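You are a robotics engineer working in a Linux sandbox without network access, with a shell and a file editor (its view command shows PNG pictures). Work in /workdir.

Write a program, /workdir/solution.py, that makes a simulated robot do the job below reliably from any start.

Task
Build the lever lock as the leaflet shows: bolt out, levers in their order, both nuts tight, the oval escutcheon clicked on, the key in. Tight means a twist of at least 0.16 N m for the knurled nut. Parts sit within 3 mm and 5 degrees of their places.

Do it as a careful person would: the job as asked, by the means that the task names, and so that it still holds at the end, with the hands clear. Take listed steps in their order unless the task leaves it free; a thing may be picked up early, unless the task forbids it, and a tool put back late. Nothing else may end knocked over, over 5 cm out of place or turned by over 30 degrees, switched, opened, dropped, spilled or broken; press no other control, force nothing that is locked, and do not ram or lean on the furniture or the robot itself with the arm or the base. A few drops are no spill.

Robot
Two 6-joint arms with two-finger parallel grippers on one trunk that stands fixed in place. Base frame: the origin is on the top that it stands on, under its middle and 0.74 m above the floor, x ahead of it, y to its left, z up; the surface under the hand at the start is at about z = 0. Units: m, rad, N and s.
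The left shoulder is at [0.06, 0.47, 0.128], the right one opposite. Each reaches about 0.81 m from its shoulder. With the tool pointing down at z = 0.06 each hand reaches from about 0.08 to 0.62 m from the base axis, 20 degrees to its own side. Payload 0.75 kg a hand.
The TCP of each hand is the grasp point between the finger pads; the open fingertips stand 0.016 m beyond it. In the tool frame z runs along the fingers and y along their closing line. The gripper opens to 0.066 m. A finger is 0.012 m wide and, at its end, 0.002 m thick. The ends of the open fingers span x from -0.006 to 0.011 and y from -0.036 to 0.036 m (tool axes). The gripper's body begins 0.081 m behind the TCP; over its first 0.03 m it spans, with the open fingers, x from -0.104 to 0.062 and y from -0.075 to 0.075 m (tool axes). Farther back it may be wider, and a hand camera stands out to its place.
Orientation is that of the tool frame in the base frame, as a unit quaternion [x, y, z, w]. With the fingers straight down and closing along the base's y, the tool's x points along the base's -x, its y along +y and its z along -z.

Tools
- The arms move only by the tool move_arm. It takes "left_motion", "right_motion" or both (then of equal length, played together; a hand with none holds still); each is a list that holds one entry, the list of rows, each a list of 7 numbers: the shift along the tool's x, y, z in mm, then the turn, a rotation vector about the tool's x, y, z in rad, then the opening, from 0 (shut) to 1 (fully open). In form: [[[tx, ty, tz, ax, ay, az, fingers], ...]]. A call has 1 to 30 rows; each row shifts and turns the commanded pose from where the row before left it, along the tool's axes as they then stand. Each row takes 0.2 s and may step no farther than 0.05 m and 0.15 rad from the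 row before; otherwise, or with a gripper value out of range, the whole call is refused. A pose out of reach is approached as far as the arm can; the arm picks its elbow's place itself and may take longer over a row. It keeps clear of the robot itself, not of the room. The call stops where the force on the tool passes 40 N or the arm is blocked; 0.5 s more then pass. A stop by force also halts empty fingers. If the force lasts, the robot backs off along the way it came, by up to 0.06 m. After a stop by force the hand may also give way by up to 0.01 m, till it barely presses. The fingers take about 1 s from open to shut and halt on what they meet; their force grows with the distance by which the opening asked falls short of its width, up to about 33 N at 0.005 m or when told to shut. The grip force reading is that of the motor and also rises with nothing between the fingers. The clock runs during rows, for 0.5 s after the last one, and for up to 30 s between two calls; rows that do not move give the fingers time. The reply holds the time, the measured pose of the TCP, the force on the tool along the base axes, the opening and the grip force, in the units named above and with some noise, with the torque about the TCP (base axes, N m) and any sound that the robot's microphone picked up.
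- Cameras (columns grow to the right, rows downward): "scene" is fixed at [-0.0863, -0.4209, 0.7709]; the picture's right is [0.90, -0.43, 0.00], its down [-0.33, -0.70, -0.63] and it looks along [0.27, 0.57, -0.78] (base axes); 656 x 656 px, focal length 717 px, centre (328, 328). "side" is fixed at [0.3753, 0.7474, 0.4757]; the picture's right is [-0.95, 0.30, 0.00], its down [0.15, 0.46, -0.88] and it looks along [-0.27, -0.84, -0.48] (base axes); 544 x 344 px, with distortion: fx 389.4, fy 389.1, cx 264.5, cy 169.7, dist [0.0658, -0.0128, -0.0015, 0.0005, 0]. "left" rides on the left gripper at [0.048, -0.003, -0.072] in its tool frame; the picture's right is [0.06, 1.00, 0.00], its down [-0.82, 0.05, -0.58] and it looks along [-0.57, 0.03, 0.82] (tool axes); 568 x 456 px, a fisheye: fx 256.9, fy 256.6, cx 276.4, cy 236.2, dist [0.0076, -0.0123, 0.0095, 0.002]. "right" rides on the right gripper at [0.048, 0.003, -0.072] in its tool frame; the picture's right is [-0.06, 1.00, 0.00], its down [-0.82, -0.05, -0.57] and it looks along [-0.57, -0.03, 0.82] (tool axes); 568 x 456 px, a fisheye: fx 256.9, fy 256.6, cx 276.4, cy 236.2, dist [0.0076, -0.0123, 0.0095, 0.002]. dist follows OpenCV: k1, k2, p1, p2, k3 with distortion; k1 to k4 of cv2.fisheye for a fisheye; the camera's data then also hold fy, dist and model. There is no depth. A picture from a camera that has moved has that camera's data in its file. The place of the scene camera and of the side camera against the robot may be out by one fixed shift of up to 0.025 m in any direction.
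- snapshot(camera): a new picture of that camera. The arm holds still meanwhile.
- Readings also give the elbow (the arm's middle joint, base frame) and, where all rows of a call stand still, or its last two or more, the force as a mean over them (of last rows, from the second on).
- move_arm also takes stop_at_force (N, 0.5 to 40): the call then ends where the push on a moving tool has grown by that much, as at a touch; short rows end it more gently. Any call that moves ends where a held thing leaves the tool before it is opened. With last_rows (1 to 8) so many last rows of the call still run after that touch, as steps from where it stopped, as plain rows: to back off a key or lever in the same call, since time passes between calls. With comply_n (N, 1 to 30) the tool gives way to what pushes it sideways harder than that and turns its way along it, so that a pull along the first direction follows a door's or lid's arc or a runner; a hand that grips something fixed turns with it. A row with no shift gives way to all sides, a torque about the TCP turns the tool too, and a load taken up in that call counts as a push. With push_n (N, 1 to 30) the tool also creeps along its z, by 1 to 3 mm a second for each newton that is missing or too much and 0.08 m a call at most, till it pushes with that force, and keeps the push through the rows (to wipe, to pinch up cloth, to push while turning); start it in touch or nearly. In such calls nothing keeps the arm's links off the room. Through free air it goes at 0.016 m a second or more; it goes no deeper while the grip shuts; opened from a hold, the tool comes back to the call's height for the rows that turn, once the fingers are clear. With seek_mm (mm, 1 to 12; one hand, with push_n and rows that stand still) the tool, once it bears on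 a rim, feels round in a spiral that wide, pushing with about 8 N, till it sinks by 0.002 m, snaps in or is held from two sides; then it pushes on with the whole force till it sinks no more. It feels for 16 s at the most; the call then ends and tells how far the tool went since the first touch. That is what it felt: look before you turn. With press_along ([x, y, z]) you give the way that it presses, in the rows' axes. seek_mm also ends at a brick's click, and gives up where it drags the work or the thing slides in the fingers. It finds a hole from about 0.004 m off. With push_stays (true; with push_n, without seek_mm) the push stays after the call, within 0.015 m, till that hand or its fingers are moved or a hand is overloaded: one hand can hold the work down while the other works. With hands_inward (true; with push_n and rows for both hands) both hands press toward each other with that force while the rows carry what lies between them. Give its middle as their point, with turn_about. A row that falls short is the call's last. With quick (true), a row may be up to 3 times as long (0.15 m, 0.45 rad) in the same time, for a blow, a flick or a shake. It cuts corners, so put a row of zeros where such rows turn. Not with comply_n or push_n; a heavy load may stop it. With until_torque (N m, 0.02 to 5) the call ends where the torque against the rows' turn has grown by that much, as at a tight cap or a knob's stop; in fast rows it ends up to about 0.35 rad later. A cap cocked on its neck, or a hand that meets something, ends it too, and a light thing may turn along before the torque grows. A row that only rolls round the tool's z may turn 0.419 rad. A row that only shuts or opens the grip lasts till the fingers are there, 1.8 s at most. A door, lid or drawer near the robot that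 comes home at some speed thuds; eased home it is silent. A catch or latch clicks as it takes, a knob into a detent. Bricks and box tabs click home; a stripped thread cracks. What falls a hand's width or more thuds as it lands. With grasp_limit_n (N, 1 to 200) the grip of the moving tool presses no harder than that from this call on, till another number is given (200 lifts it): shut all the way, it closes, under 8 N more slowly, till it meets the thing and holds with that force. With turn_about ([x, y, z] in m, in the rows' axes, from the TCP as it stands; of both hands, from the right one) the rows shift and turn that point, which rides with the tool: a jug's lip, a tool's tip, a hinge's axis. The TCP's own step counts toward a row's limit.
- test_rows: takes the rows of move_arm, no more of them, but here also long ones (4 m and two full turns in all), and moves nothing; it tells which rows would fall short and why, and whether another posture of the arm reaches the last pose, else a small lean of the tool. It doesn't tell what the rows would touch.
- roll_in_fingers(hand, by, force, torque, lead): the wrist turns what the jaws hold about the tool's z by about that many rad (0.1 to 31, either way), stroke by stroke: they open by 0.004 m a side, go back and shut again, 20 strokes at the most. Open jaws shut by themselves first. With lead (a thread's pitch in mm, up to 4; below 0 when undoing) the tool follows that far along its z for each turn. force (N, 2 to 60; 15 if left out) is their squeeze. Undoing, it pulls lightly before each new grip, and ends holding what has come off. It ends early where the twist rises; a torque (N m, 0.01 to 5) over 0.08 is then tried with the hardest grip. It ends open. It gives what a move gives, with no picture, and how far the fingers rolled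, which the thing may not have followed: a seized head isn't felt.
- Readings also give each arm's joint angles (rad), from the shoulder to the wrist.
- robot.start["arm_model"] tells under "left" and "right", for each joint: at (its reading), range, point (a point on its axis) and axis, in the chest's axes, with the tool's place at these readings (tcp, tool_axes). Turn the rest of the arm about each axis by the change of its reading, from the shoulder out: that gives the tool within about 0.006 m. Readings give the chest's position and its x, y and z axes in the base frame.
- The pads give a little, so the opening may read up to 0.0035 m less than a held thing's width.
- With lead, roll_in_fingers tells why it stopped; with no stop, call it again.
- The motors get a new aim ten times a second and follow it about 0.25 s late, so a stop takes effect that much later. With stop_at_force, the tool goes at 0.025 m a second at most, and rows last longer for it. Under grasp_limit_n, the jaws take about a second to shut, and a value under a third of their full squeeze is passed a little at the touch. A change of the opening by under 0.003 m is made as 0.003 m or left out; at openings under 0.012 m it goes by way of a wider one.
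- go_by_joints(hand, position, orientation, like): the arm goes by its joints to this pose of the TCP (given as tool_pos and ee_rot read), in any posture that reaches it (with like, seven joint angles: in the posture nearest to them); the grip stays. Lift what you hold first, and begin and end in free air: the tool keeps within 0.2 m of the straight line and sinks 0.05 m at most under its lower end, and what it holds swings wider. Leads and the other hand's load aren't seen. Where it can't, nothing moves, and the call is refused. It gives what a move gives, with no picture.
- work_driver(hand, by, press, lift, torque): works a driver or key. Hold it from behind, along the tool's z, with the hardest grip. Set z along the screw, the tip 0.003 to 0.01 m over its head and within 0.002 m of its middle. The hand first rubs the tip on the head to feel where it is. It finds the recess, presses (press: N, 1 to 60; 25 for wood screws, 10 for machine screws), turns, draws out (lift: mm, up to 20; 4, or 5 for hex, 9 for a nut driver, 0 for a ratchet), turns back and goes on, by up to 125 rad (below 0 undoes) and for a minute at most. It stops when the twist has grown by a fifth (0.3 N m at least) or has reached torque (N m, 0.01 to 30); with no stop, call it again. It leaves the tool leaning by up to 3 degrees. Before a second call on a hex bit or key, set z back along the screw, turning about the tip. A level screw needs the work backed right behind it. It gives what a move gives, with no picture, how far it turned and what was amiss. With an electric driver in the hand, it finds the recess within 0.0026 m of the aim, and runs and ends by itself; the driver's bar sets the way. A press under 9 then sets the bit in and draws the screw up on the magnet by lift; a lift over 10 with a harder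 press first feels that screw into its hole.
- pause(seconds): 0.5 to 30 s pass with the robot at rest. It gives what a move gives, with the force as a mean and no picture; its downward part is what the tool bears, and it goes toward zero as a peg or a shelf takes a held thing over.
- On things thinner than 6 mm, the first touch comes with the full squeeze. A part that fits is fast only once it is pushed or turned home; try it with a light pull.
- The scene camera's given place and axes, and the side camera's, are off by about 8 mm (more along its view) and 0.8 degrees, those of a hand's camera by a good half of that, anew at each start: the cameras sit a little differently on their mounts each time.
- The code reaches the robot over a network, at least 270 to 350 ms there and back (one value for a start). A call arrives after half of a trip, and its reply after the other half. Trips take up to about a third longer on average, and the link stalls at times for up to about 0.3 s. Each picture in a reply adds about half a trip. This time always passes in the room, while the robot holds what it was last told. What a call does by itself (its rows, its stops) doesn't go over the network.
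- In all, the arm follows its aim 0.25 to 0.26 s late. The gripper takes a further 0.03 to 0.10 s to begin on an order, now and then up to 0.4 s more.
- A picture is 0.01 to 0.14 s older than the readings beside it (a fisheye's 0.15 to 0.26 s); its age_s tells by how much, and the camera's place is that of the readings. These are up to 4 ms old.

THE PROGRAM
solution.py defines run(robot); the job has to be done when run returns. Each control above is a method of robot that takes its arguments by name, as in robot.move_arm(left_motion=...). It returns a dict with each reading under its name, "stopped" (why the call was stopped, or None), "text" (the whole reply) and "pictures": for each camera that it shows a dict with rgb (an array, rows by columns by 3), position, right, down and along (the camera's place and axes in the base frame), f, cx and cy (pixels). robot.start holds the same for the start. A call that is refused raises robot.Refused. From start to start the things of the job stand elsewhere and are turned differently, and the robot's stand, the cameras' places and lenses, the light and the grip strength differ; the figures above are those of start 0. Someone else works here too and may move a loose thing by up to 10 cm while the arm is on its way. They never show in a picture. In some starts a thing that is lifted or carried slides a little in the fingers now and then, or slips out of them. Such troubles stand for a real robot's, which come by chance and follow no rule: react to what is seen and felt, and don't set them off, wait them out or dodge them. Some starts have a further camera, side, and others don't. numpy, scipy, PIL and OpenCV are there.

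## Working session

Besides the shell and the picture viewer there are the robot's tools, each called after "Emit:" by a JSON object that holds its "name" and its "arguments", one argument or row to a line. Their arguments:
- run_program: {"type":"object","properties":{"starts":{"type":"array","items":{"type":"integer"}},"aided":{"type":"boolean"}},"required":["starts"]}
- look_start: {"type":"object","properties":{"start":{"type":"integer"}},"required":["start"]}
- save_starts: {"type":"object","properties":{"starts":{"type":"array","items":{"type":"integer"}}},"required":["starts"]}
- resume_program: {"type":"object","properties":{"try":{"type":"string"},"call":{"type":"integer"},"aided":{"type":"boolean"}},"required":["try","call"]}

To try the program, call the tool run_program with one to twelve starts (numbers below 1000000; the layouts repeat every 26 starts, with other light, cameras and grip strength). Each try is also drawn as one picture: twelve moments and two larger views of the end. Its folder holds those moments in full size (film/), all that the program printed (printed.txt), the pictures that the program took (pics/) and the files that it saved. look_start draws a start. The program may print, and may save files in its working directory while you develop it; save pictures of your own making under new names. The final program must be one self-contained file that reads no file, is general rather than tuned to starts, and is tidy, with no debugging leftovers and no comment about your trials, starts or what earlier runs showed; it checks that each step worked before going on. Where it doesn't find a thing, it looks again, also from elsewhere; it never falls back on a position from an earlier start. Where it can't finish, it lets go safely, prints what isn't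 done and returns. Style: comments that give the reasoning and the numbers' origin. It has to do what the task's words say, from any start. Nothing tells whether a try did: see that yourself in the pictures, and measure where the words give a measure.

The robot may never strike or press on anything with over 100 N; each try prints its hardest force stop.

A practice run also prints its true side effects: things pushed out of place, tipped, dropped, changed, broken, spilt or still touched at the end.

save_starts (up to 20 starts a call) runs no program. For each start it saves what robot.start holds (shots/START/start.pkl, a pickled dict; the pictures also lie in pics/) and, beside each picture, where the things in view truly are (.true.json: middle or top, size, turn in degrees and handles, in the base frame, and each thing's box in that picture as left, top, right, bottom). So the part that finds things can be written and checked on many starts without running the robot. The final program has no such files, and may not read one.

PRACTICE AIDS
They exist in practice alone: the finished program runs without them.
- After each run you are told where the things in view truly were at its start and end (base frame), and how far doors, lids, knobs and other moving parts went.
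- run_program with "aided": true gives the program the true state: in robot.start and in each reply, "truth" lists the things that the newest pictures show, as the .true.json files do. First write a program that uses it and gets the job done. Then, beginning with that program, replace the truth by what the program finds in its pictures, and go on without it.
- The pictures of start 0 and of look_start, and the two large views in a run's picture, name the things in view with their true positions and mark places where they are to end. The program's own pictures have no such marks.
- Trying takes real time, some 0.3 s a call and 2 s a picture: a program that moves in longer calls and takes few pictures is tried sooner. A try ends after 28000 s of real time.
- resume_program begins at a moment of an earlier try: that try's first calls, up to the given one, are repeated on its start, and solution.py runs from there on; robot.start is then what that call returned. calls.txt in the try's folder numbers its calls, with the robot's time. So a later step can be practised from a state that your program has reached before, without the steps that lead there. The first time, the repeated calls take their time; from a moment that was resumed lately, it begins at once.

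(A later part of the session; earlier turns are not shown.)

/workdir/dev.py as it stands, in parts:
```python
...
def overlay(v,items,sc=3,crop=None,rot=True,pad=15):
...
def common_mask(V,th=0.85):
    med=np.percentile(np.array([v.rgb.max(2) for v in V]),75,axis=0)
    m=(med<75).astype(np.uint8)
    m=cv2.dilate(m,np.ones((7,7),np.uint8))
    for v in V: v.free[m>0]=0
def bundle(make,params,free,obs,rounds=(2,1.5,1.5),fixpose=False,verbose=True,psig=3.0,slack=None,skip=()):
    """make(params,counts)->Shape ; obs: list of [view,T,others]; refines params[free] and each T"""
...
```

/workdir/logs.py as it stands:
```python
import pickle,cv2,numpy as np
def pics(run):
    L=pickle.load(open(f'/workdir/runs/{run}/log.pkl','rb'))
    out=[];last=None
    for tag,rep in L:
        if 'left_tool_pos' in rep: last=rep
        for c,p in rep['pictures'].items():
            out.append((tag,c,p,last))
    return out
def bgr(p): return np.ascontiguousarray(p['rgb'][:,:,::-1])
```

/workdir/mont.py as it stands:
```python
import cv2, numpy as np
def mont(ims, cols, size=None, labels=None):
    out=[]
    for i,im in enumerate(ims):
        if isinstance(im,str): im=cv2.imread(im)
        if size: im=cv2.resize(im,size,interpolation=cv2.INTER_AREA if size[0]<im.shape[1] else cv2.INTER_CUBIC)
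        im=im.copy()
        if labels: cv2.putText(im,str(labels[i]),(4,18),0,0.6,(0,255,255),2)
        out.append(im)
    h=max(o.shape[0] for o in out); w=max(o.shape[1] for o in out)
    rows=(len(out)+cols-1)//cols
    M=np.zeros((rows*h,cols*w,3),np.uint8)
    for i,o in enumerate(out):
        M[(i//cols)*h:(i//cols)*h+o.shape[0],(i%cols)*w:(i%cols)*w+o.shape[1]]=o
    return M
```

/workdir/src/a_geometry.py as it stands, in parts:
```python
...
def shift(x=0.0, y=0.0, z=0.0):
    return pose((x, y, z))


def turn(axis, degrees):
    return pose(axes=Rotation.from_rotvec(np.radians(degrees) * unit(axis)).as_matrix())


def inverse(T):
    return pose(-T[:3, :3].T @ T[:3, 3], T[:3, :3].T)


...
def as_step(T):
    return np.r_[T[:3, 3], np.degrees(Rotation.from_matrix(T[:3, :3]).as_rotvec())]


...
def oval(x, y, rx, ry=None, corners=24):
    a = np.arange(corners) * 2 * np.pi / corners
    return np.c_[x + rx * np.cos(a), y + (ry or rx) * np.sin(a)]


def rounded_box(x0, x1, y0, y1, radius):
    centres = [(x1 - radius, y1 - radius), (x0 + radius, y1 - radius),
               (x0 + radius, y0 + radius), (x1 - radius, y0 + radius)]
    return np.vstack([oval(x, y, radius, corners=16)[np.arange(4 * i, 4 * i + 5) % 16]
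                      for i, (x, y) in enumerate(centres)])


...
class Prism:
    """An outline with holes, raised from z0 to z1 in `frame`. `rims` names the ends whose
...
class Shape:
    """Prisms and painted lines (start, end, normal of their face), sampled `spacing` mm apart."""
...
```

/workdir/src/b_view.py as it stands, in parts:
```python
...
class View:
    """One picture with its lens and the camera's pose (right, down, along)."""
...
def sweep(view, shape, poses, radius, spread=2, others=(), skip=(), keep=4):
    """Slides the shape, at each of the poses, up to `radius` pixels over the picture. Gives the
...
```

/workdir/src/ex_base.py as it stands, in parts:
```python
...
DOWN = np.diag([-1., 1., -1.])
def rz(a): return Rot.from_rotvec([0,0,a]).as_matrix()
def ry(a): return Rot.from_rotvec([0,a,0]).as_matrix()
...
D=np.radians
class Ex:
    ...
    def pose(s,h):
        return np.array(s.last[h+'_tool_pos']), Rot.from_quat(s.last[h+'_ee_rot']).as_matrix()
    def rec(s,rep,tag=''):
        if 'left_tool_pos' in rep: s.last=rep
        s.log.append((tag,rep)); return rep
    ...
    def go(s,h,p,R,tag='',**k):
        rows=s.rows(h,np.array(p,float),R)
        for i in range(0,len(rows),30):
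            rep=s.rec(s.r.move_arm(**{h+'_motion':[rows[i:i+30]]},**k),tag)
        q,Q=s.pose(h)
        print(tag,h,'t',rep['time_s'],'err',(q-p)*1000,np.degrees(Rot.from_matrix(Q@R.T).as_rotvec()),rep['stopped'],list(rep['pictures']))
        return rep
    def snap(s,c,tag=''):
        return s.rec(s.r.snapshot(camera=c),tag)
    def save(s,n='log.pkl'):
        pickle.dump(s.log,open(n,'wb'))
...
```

View /workdir/v/a.png

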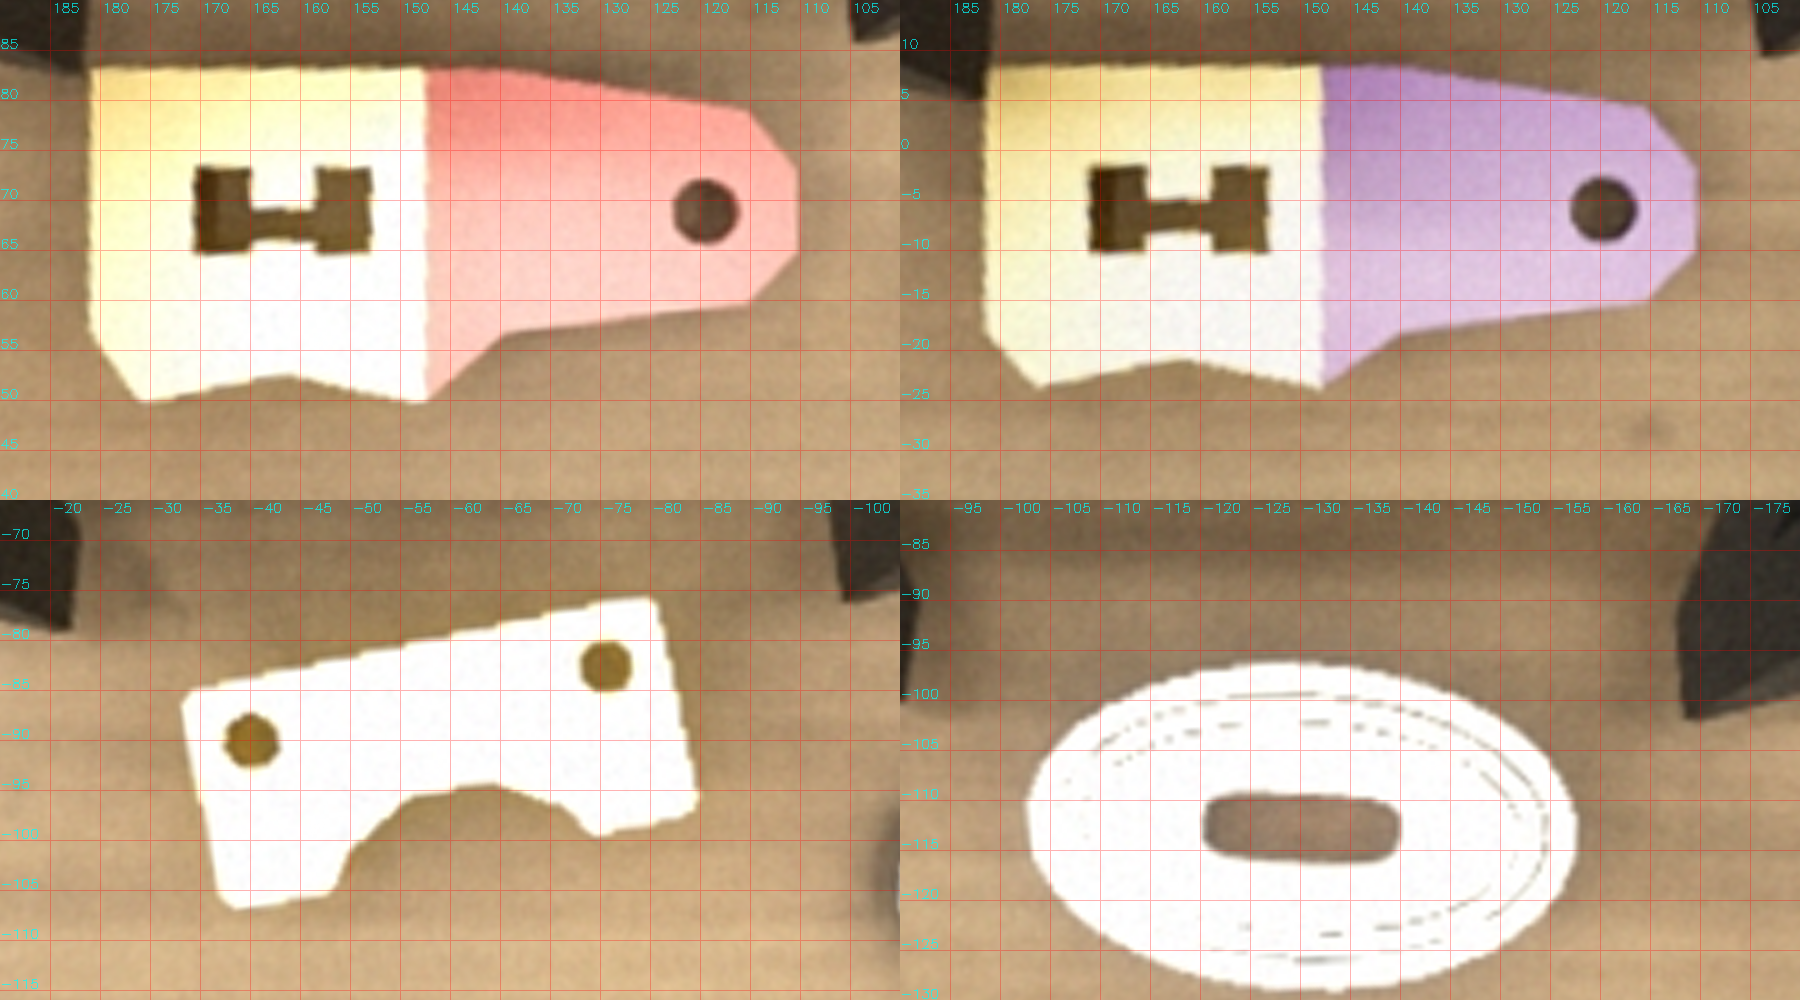

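View /workdir/v/b.png

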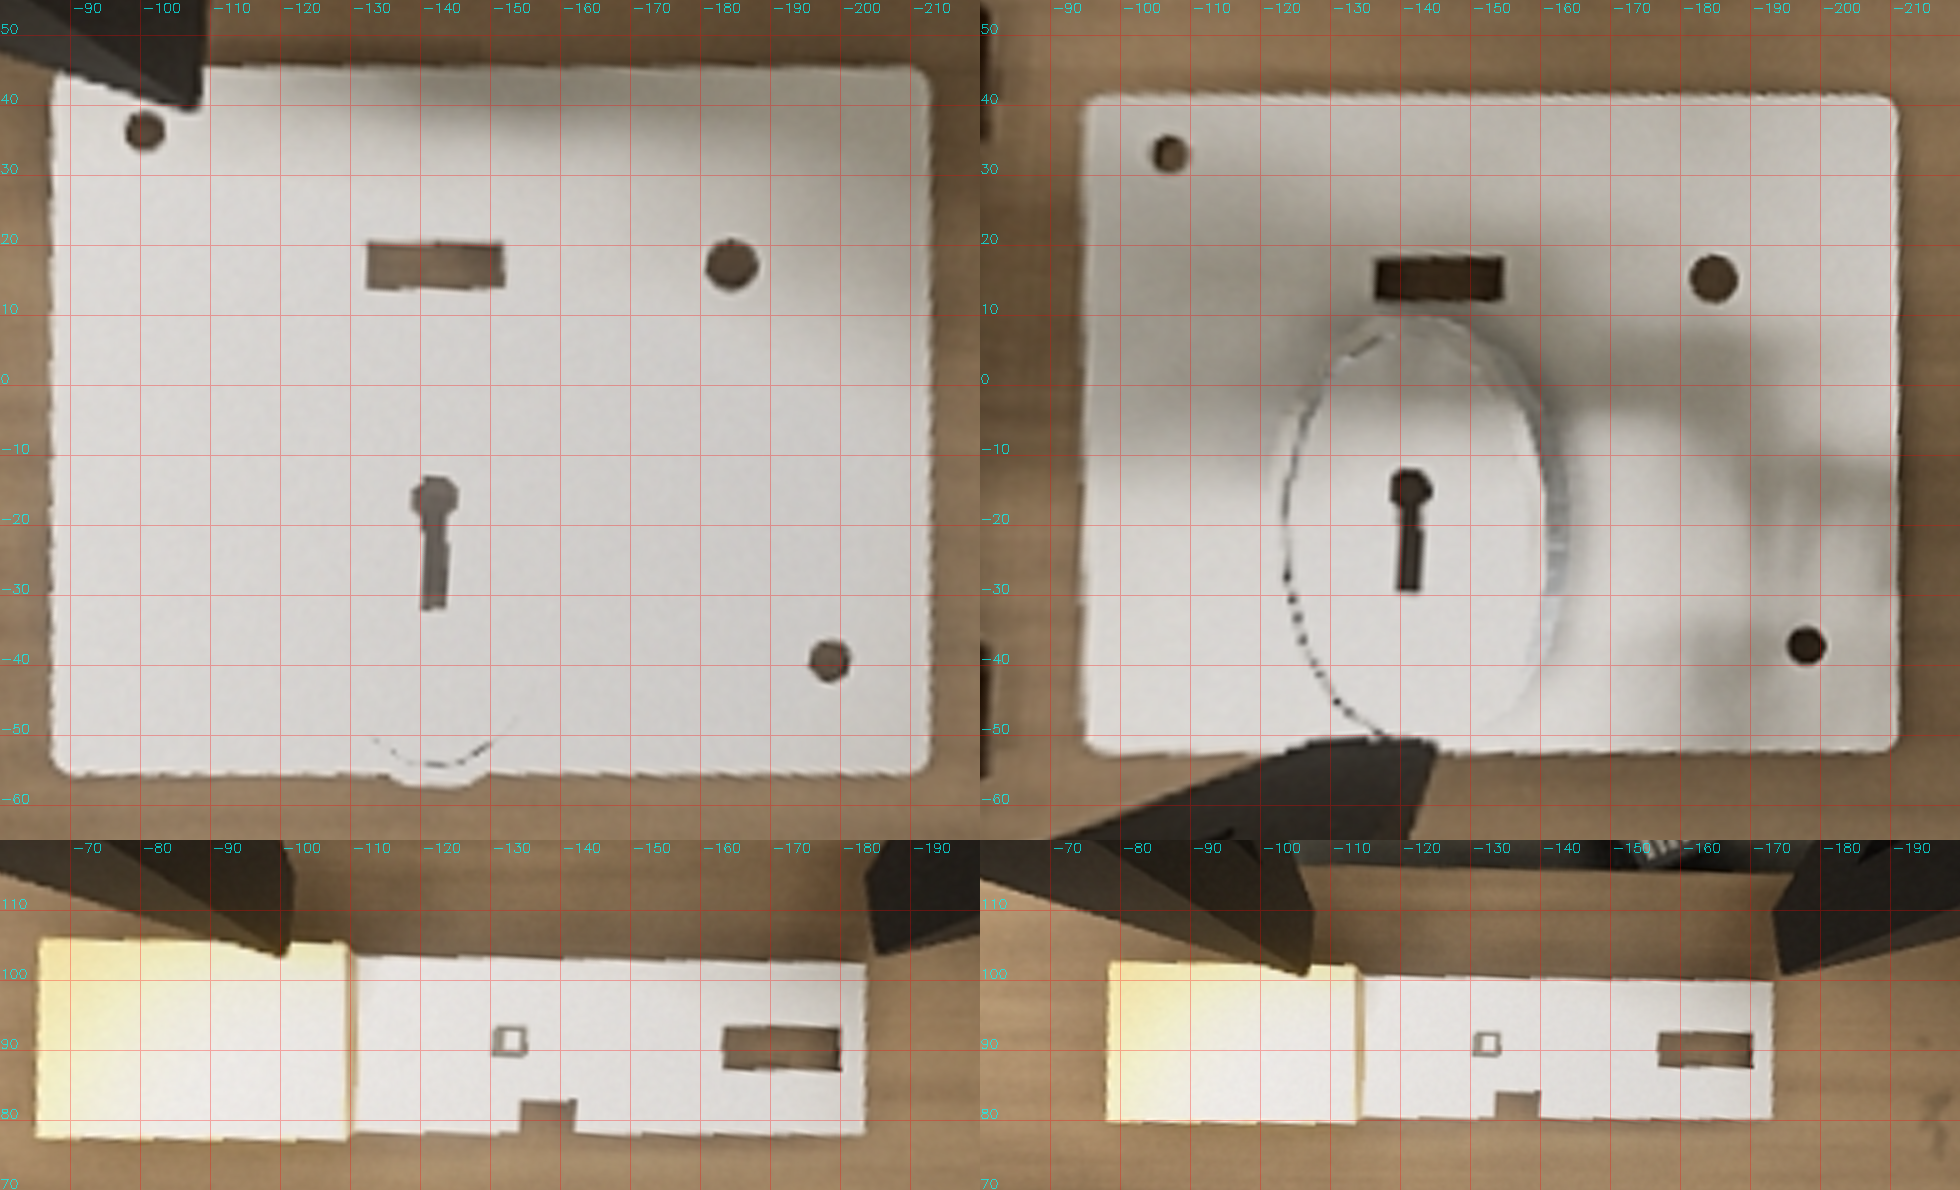

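```bash
cd /workdir; cat > m_parts.py <<'E'
from dev import *
import types
NS=types.SimpleNamespace
def lever(q,counts=None):
    q=NS(**q)
    out=[(q.bk,q.y1),(q.bk,q.L),(-q.e,q.L),(-q.b,q.y3),(-q.b2,q.y4),(-q.b3,q.y5),(-q.e2,q.y1),(-q.t,q.y6),(-q.t2,q.L-70),(q.t2,q.L-70),(q.t3,q.y6)]
    g,h=q.g,q.gw
    gate=[(q.p1,q.g0),(q.p1,q.g1),(g+h,q.g1),(g+h,q.g2),(q.p1,q.g2),(q.p1,q.g3),(q.p0,q.g3),(q.p0,q.g2),(g-h,q.g2),(g-h,q.g1),(q.p0,q.g1),(q.p0,q.g0)]
    return Shape([Prism(out,0,2,[oval(0,0,q.r),gate])],[((q.bk,q.y5,2),(-q.b3,q.y5,2),Z)],counts=counts,spacing=1.5)
QL=dict(bk=14,y1=20,L=61,e=12,b=19,y3=56,b2=16.3,y4=42,b3=19,y5=28,e2=12,t=9.5,y6=-4,t2=4,t3=10,g=-1.4,gw=1.6,p1=4.3,p0=-4.3,g0=33,g1=38.6,g2=45.2,g3=51,r=3.3)
def bolt(q,counts=None):
    q=NS(**q)
    pl=[(q.pw,q.y0),(q.pw,q.h0),(-q.pw2,q.h0),(-q.pw2,q.n1),(-q.nx,q.n1),(-q.nx,q.n0),(-q.pw2,q.n0),(-q.pw2,q.y0)]
    return Shape([Prism(pl,0,q.t,[box(-q.sw,q.sw,-3.3,q.s1)]),Prism(box(-q.hw,q.hw,q.h0,q.y0+117),0,q.hh),
       Prism(box(q.sx-q.a,q.sx+q.a,q.sy-q.b,q.sy+q.b),q.t,q.sh,rims='s'),Prism(box(q.sx-q.a2,q.sx+q.a2,q.sy-q.a2,q.sy+q.a2),q.sh,26,rims='t')],counts=counts,spacing=1.5)
QB=dict(pw=12.5,pw2=12.5,y0=-7,h0=70,n1=42,n0=34,nx=7.5,t=2,sw=3.3,s1=13.3,hw=13,hh=16,sx=0,sy=47,a=2,b=2,a2=1.2,sh=24)
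def ward(q,counts=None):
    q=NS(**q)
    out=[(q.x0,-23),(q.x0+1,-24),(q.x0+21,-24),(q.x0+22,-23),(q.x0+22,-q.a),(q.b,-q.c),(q.d,-q.e),(q.f,0),(q.d,q.e),(q.b,q.c),(q.x0+22,q.a),(q.x0+22,23),(q.x0+21,24),(q.x0+1,24),(q.x0,23)]
    return Shape([Prism(out,0,q.h,[oval(0,q.s,q.r),oval(0,-q.s,q.r)])],counts=counts,spacing=1.5)
QW=dict(x0=-6,a=13,b=12,c=10,d=8.5,e=4.5,f=8,s=18,r=2.75,h=16)
def cap(q,counts=None):
    q=NS(**q)
    a=np.radians(np.linspace(-140,140,17))
    key=np.vstack([np.c_[q.kx+q.kr*np.cos(a),q.ky+q.kr*np.sin(a)],[(q.kx-q.kr*.83,q.ky+q.kw),(q.k0,q.ky+q.kw),(q.k0,q.ky-q.kw),(q.kx-q.kr*.83,q.ky-q.kw)]])
    return Shape([Prism(rounded_box(-50,50,-62,62,3),0,q.t,[oval(q.s1x,q.s1y,q.r),oval(q.s2x,q.s2y,q.r),oval(q.vx,q.vy,q.vr),box(q.w0,q.w1,q.w2,q.w3)]),
       Prism(oval(q.bx,q.by,q.rx,q.ry,32),q.t,q.h,[key]),Prism(oval(q.bx,q.by,q.rx,q.ry,32),q.h,q.h2,[oval(q.bx,q.by,q.ix,q.iy,32)],rims='t')],counts=counts)
QC=dict(t=2,s1x=41,s1y=49,s2x=-34,s2y=-48,r=2.9,vx=22,vy=-34,vr=3.6,w0=18.7,w1=25.3,w2=-1.8,w3=17.5,bx=-16,by=8,rx=31,ry=19.5,h=13,h2=15,ix=29,iy=17.5,kx=-10,ky=8,kr=3,kw=1.7,k0=-25)
def comb(q,counts=None):
    q=NS(**q)
    return Shape([Prism(box(-q.a,q.a,-22,22),0,q.h)],counts=counts,spacing=1.5)
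def nut(q,counts=None):
    q=NS(**q)
    return Shape([Prism(oval(0,0,q.R),q.h,14,[oval(0,0,q.r,corners=16)]),Prism(oval(0,0,q.c,corners=16),0,q.h,[oval(0,0,q.r,corners=16)])],counts=counts,spacing=1.5)
QN=dict(R=11.8,h=6,r=2.6,c=5.5)
def esc(q,counts=None):
    q=NS(**q)
    hole=rounded_box(q.h0,q.h1,-q.hw,q.hw,2.5)
    return Shape([Prism(oval(0,0,28,q.b,32),0,q.z1),Prism(oval(0,0,q.a2,q.b2,32),q.z1,q.z2,rims='t'),Prism(oval(0,0,q.a3,q.b3,32),q.z2,3,[hole],rims='t')],counts=counts,spacing=1.5)
QE=dict(h0=-10,h1=10,hw=3.5,b=16.5,z1=1.2,z2=2.1,a2=25,b2=13.5,a3=22,b3=10.8)
def place(v,S,T,yaws=(0,),rad=20,slack=(10,10,3,2,2,10)):
    c=sweep(v,S,[T@turn(Z,a) for a in yaws],rad,2)
    fs=[fit(S,T,[v],(4,3,2,1.5),slack=slack) for s,T in c]
    return max(fs,key=lambda f:f.support)
if __name__=='__main__':
    P=pics('005_start2'); V=[View(p[2]) for p in P]; common_mask(V[:21]); common_mask(V[21:])
    E=pickle.load(open('cams5.pkl','rb'))
    for i in (12,13,14,15,16): E[i]=E[11]@inverse(V[11].pose)@V[i].pose
    for i in E: V[i].pose=E[i]
    C=shift(261,130,12); ims=[]
    for i,n,xy,w in ((10,'red',(69,120),33),(11,'purple',(-6,120),32),(12,'white',(-81,120),27),(13,'green',(-81,225),28),(14,'blue',(-6,225),30),(15,'black',(69,225),35)):
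        q=dict(QL,b=w-14,b3=w-14,b2=w-16.7,g={'red':-1.4,'purple':-.5,'white':1.8,'green':1,'blue':.3,'black':-2.4}[n])
        f=place(V[i],lever(q),C@shift(*xy,10),(-3,0,3),30,(10,10,10,1,1,10)); obs=[[V[i],f.pose,()]]
        print(n,round(f.support,2),as_step(inverse(C)@f.pose))
        q=bundle(lever,q,['b','b2','b3','g','y4','y3','y5'] if i>11 else list(q),obs,(2,2,1.5),slack=(10,10,10,.5,.5,10))
        ims.append(overlay(V[i],[(lever(q),obs[0][1])],3,True,pad=6))
    for mk,q,views,T,yaws,fr in ((bolt,QB,(24,25,26,27),shift(92,-180,0),(-3,0,3),None),(ward,QW,(17,18,4,5,0),shift(-86,-58,0)@turn(Z,192),(-3,0,3),None),
         (cap,QC,(21,22,23,33,2,7),shift(-5,-150,0),(0,),None),(nut,QN,(29,30),shift(102,-264,0),(0,),None),(esc,QE,(19,20,0,4),shift(-106,-135,10)@turn(Z,90),(0,),None),
         (comb,dict(a=3.5,h=19),(27,28),shift(153,-167,-8.5)@turn(Z,115)@turn(Y,90)@shift(z=-9.5),(0,),None)):
        obs=[]
        for i in views:
            f=place(V[i],mk(q),C@T,yaws,24,(10,10,10,2,2,10)); print(mk.__name__,i,round(f.support,2),as_step(inverse(C)@f.pose))
            obs.append([V[i],f.pose,()])
        q=bundle(mk,q,fr or list(q),obs,(3,3,2,2,1.5),slack=(10,10,10,1,1,10))
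        for o in obs[:3]: ims.append(overlay(o[0],[(mk(q),o[1])],3 if mk not in (cap,bolt) else 2,True,pad=6))
    cv2.imwrite('v/a.png',mont(ims,4))
E
python3 m_parts.py
```

```text
red 0.92 [ 68.94 119.61  10.87   0.41   0.05  -0.06]
bk=14.08(0.29) y1=20.06(0.66) L=60.93(0.29) e=11.93(0.80) b=18.98(0.48) y3=55.95(0.60) b2=16.13(0.38) y4=42.12(1.13) b3=19.07(0.37) y5=27.80(0.37) e2=12.06(0.34) t=9.10(0.34) y6=-4.11(0.55) t2=4.04(0.54) t3=10.01(0.32) g=-1.38(0.31) gw=1.60(0.24) p1=4.33(0.36) p0=-4.28(0.35) g0=33.13(0.30) g1=38.78(0.48) g2=45.08(0.36) g3=51.03(0.54) r=3.28(0.23)
rms [0.16] glare [0.02]
purple 0.87 [ -5.8  119.89  11.32   0.52  -0.95   0.08]
bk=14.01(0.30) y1=20.03(0.80) L=60.91(0.29) e=12.10(0.76) b=17.51(0.48) y3=56.01(0.67) b2=14.74(0.38) y4=41.79(1.10) b3=17.65(0.37) y5=27.81(0.38) e2=12.05(0.35) t=9.14(0.33) y6=-4.01(0.55) t2=4.05(0.53) t3=10.05(0.32) g=-0.68(0.32) gw=1.62(0.24) p1=4.29(0.36) p0=-4.34(0.37) g0=33.16(0.30) g1=38.83(0.49) g2=45.07(0.39) g3=51.00(0.55) r=3.26(0.23)
rms [0.16] glare [0.02]
white 0.85 [-79.77 116.94  15.01  -0.92  -0.96   0.03]
b=13.17(0.34) b2=10.14(0.25) b3=13.26(0.27) g=1.60(0.15) y4=41.84(1.03) y3=55.96(1.30) y5=27.73(0.42)
rms [0.2] glare [0.01]
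green 0.89 [-86.2  223.9   10.76   0.29   1.55  -0.06]
b=14.53(0.35) b2=11.66(0.24) b3=14.68(0.26) g=0.82(0.16) y4=41.88(1.00) y3=55.88(0.88) y5=27.77(0.15)
rms [0.18] glare [-0.07]
blue 0.9 [-12.01 226.36   7.93   1.31   1.75  -0.16]
b=16.07(0.31) b2=13.19(0.25) b3=16.14(0.28) g=0.06(0.14) y4=41.96(1.07) y3=55.80(0.67) y5=27.77(0.16)
rms [0.18] glare [0.01]
black 0.91 [ 62.56 228.68   5.47   1.75   2.11   0.01]
b=21.02(0.33) b2=18.10(0.25) b3=21.10(0.31) g=-2.44(0.14) y4=42.01(1.03) y3=55.80(0.42) y5=27.95(0.15)
rms [0.19] glare [-0.08]
bolt 24 0.72 [  90.24 -181.51   -1.28   -0.88    0.88   -0.59]
bolt 25 0.69 [  92.55 -185.87    1.83   -0.97    0.65   -1.06]
bolt 26 0.73 [  93.86 -186.17    6.73   -2.88    0.22   -0.17]
bolt 27 0.79 [  95.22 -184.04    6.02   -2.11    1.      0.71]
pw=12.75(0.08) pw2=12.77(0.09) y0=-6.72(0.17) h0=69.68(0.25) n1=42.84(0.39) n0=36.77(0.27) nx=7.92(0.17) t=0.01(0.19) sw=3.39(0.07) s1=14.73(0.23) hw=12.96(0.07) hh=13.74(0.33) sx=0.09(0.14) sy=46.89(0.41) a=2.23(0.14) b=0.60(1.21) a2=2.09(0.14) sh=24.00(3.00)
rms [0.25 0.21 0.15 0.19] glare [0.03 0.44 0.14 0.15]
ward 17 0.84 [ -86.34  -57.91    1.17    0.11    0.02 -168.08]
ward 18 0.82 [ -86.6   -57.79    1.04    0.03   -0.11 -168.04]
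ward 4 0.74 [ -86.25  -57.8     1.21    0.55    0.29 -168.04]
ward 5 0.71 [ -85.81  -57.41    1.95   -0.25    0.6  -168.43]
ward 0 0.8 [ -88.59  -60.16   -2.85   -8.39   -5.05 -167.2 ]
x0=-6.06(0.12) a=13.24(0.19) b=12.61(0.46) c=10.98(0.54) d=8.71(0.33) e=4.18(0.67) f=8.61(0.32) s=17.98(0.12) r=2.64(0.10) h=16.07(0.24)
rms [0.2  0.18 0.16 0.21 0.24] glare [0.22 0.05 0.12 0.12 0.07]
cap 21 0.67 [  -5.02 -149.98    1.93    0.07   -0.11    0.01]
cap 22 0.71 [  -4.91 -149.59    0.97    0.28   -0.17    0.08]
cap 23 0.66 [  -5.46 -149.5     1.09    0.15   -0.44   -0.15]
cap 33 0.7 [  -5.05 -147.36    1.33    0.1    -0.36   -0.21]
cap 2 0.64 [  -5.16 -149.63    1.76   -0.05   -0.27    0.03]
cap 7 0.5 [  -5.08 -155.     -0.25    0.91   -0.47    0.03]
t=0.03(0.11) s1x=41.09(0.23) s1y=48.97(0.22) s2x=-34.04(0.18) s2y=-48.08(0.18) r=2.93(0.12) vx=22.07(0.15) vy=-34.01(0.16) vr=3.71(0.13) w0=18.59(0.15) w1=25.49(0.15) w2=-1.92(0.24) w3=17.88(0.24) bx=-16.53(0.11) by=7.75(0.11) rx=31.45(0.11) ry=18.88(0.09) h=11.06(0.16) h2=11.16(0.16) ix=31.11(0.22) iy=18.88(0.12) kx=-9.91(0.23) ky=8.03(0.14) kr=3.16(0.17) kw=1.85(0.14) k0=-24.77(0.28)
rms [0.19 0.22 0.2  0.19 0.2  0.24] glare [ 0.18  0.29 -0.02 -0.22  0.18  0.05]
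nut 29 0.91 [ 102.89 -264.42    0.21   -0.32   -2.13   -0.81]
nut 30 0.79 [ 101.31 -261.09    0.36   -0.44    0.2     1.52]
R=11.70(0.64) h=5.15(0.57) r=2.70(0.24) c=5.50(3.00)
rms [0.23 0.18] glare [-0.19 -0.04]
esc 19 0.59 [-112.63 -130.3    10.78    3.48   -0.28   87.56]
esc 20 0.45 [-103.33 -139.27   10.63   -1.42    0.74   90.57]
esc 0 0.69 [-104.94 -132.86   13.49    0.71    0.58   90.12]
esc 4 0.63 [-104.04 -132.7    12.58    0.41    0.64   88.99]
h0=-9.69(0.35) h1=10.46(0.27) hw=3.69(0.14) b=16.33(0.11) z1=0.05(0.15) z2=1.20(0.18) a2=26.13(0.23) b2=14.55(0.15) a3=23.70(0.22) b3=12.42(0.12)
rms [0.21 0.23 0.18 0.19] glare [1.   0.32 0.39 0.35]
comb 27 0.89 [ 157.18 -175.51  -12.05  -87.21   56.07   87.56]
comb 28 0.86 [ 166.2  -179.23  -22.9   -91.88   56.98   77.11]
a=3.13(0.18) h=18.98(0.33)
rms [0.12 0.17] glare [-0.09 -0.23]
```

View /workdir/v/a.png

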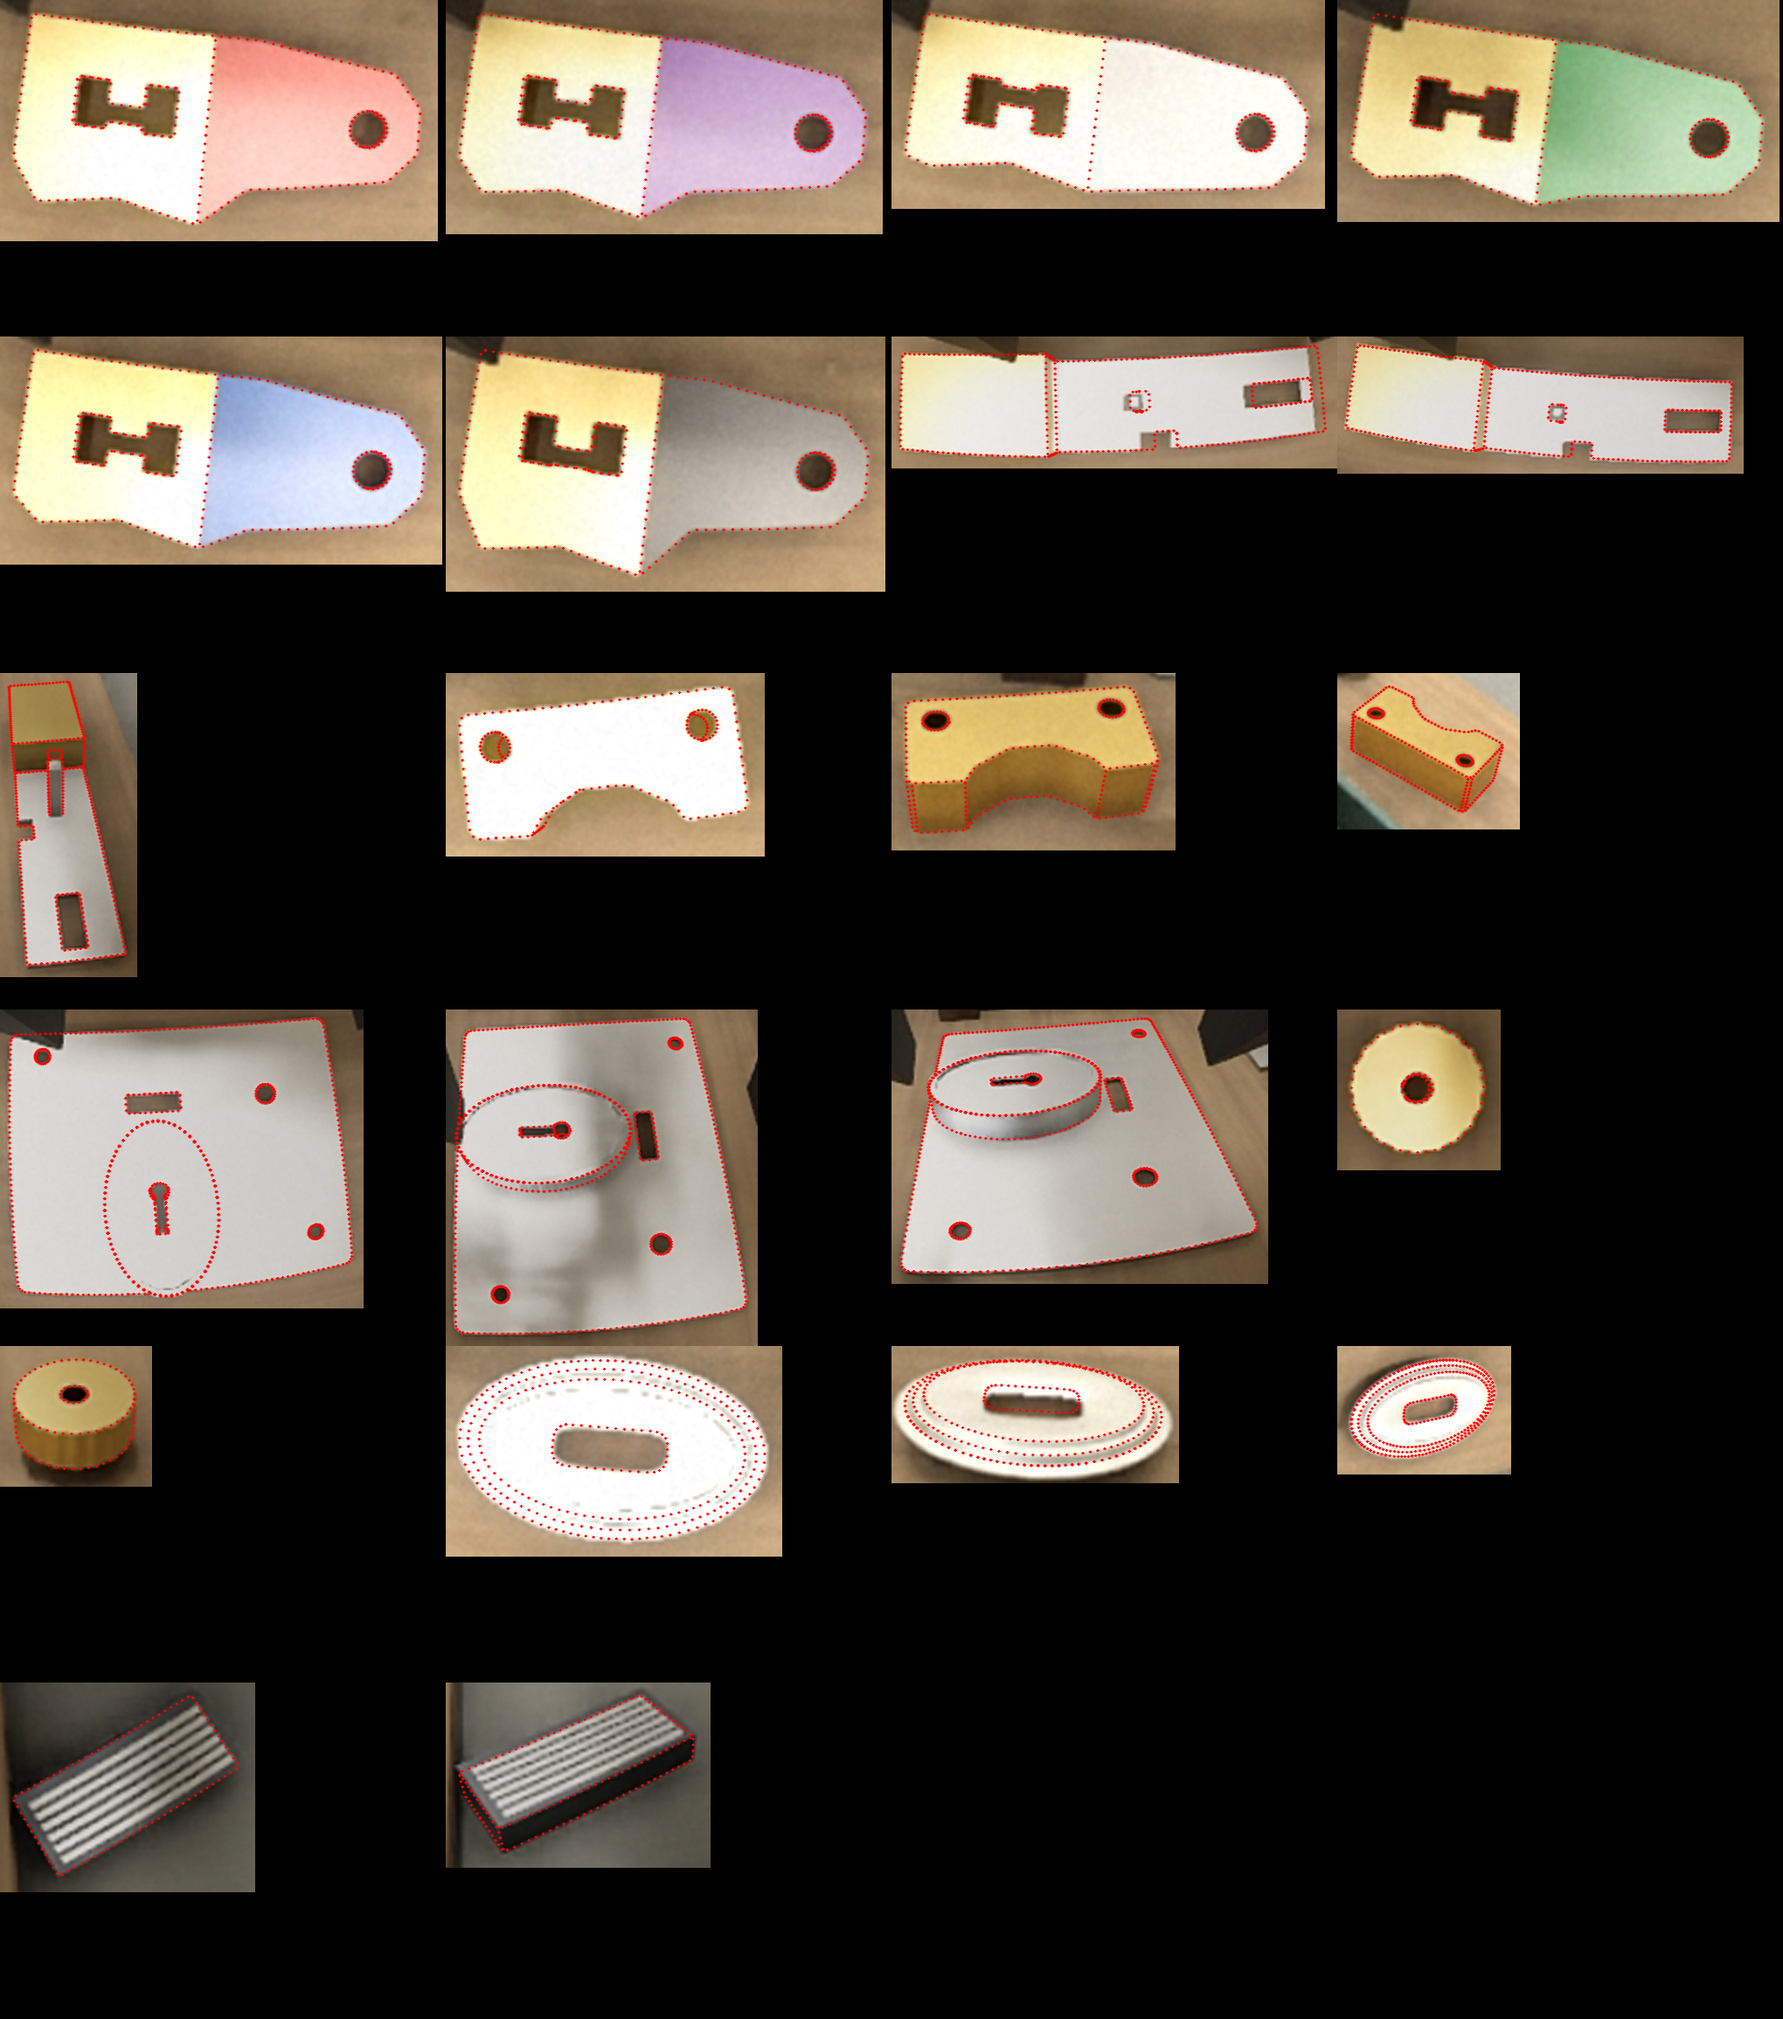

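```bash
cd /workdir; sed -i "s/^        print(tag,h,'t'.*/        if rep['stopped']: print(tag,h,rep['stopped'])/" src/ex_base.py; cat >> src/ex_base.py <<'E'
def step(e,h,d,tag='',rv=(0,0,0),extra=0):
    p,R=e.pose(h)
    row=[*(R.T@np.array(d,float)),*(R.T@np.radians(rv)),e.open[h]]
    return e.rec(e.r.move_arm(**{h+'_motion':[[[float(v) for v in row]]+[[0,0,0,0,0,0,e.open[h]]]*extra]}),tag)
def grip(e,h,g,tag='grip'):
    e.open[h]=g
    return step(e,h,(0,0,0),tag,extra=2)
E
cat > src/ex3.py <<'E'
def run(robot):
    e=Ex(robot); st=robot.start
    L='left'
    e.go('right',[0.25,-0.25,0.15],DOWN)
    e.go(L,[0.23,0.145,0.2],DOWN)
    R=rz(D(90))@DOWN
    for i in range(2): e.go(L,[0.233,0.09,0.085],R)
    e.snap(L,'s')
    for ax in range(3):
        for sg in (1,-1):
            for i in range(10):
                d=np.zeros(3); d[ax]=0.5*sg
                step(e,L,d,f'step{ax}{sg}')
                if i in (4,9): e.snap(L,'s')
    # fingers against the leaflet / table
    e.go(L,[0.23,0.1,0.2],R)
    for h,y in ((L,0.1),('right',-0.25)):
        e.go(h,[0.33,y,0.25],DOWN)
        e.go(h,[0.33,y,0.25],ry(D(-25))@DOWN)
        for g in (1,0.75,0.5,0.3,0.12,0):
            grip(e,h,g); e.snap(h,'fing')
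        grip(e,h,0.5)
    # look at each other
    e.go(L,[0.25,0.06,0.17],DOWN)
    for i in range(2): e.go('right',[0.25,-0.04,0.13],rz(D(90))@ry(D(-55))@DOWN)
    for yaw in (0,45,90,-45,-90,-180):
        if yaw==-180: e.go(L,[0.25,0.06,0.17],rz(D(-135))@DOWN)
        if yaw==-45: e.go(L,[0.25,0.06,0.17],DOWN)
        for i in range(2): e.go(L,[0.25,0.06,0.17],rz(D(yaw))@DOWN)
        e.snap('right','other')
    e.save()
E
cat src/ex_base.py src/ex3.py > solution.py
```

```text
(no output)
```

Emit:
{"name": "run_program", "arguments": {
  "starts": [13]
}}

```text
start 13: the program ran to its end; ended at 151 s after 131 calls; force stops 0; side effects: none; picture: runs/006_start13/film.png
truly, at the start (base frame, m): lock bolt middle [0.34, -0.023, 0.025], turned -73.0 degrees; red-tipped lever middle [0.278, 0.226, 0.023], turned -90.0 degrees; white-tipped lever middle [0.131, 0.226, 0.023], turned -90.0 degrees; blue-tipped lever middle [0.204, 0.331, 0.023], turned -90.0 degrees; black-tipped lever middle [0.277, 0.331, 0.023], turned -90.0 degrees; green-tipped lever middle [0.13, 0.331, 0.023], turned -90.0 degrees; purple-tipped lever middle [0.203, 0.226, 0.023], turned -90.0 degrees; spring comb middle [0.322, 0.106, 0.022], turned 156.0 degrees; ward block middle [0.059, 0.34, 0.016], turned -42.0 degrees; lock cap middle [0.206, -0.07, 0.019], turned -90.0 degrees; six-lever key middle [0.133, -0.17, 0.054], turned -90.0 degrees; knurled nut middle [0.333, -0.151, 0.019], turned 60.0 degrees; knurled nut middle [0.231, -0.253, 0.007], turned -162.0 degrees; oval escutcheon middle [0.105, -0.055, 0.024], turned 0.0 degrees; lock leaflet middle [0.505, 0.15, 0.133], turned -96.0 degrees; lever lock case middle [0.211, 0.08, 0.03], turned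 -90.0 degrees
truly, at the end (base frame, m): lock bolt middle [0.34, -0.023, 0.025], turned -73.0 degrees; red-tipped lever middle [0.278, 0.226, 0.023], turned -90.0 degrees; white-tipped lever middle [0.131, 0.226, 0.023], turned -90.0 degrees; blue-tipped lever middle [0.204, 0.331, 0.023], turned -90.0 degrees; black-tipped lever middle [0.277, 0.331, 0.023], turned -90.0 degrees; green-tipped lever middle [0.13, 0.331, 0.023], turned -90.0 degrees; purple-tipped lever middle [0.203, 0.226, 0.023], turned -90.0 degrees; spring comb middle [0.322, 0.106, 0.022], turned 156.0 degrees; ward block middle [0.059, 0.34, 0.016], turned -42.0 degrees; lock cap middle [0.206, -0.07, 0.019], turned -90.0 degrees; six-lever key middle [0.133, -0.17, 0.054], turned -90.0 degrees; knurled nut middle [0.333, -0.151, 0.019], turned 60.0 degrees; knurled nut middle [0.231, -0.253, 0.007], turned -162.0 degrees; oval escutcheon middle [0.105, -0.055, 0.024], turned 0.0 degrees; lever lock case middle [0.211, 0.08, 0.03], turned -90.0 degrees; lock kit board middle [0.205, 0.08, 0.019], turned -90.0 degrees
```

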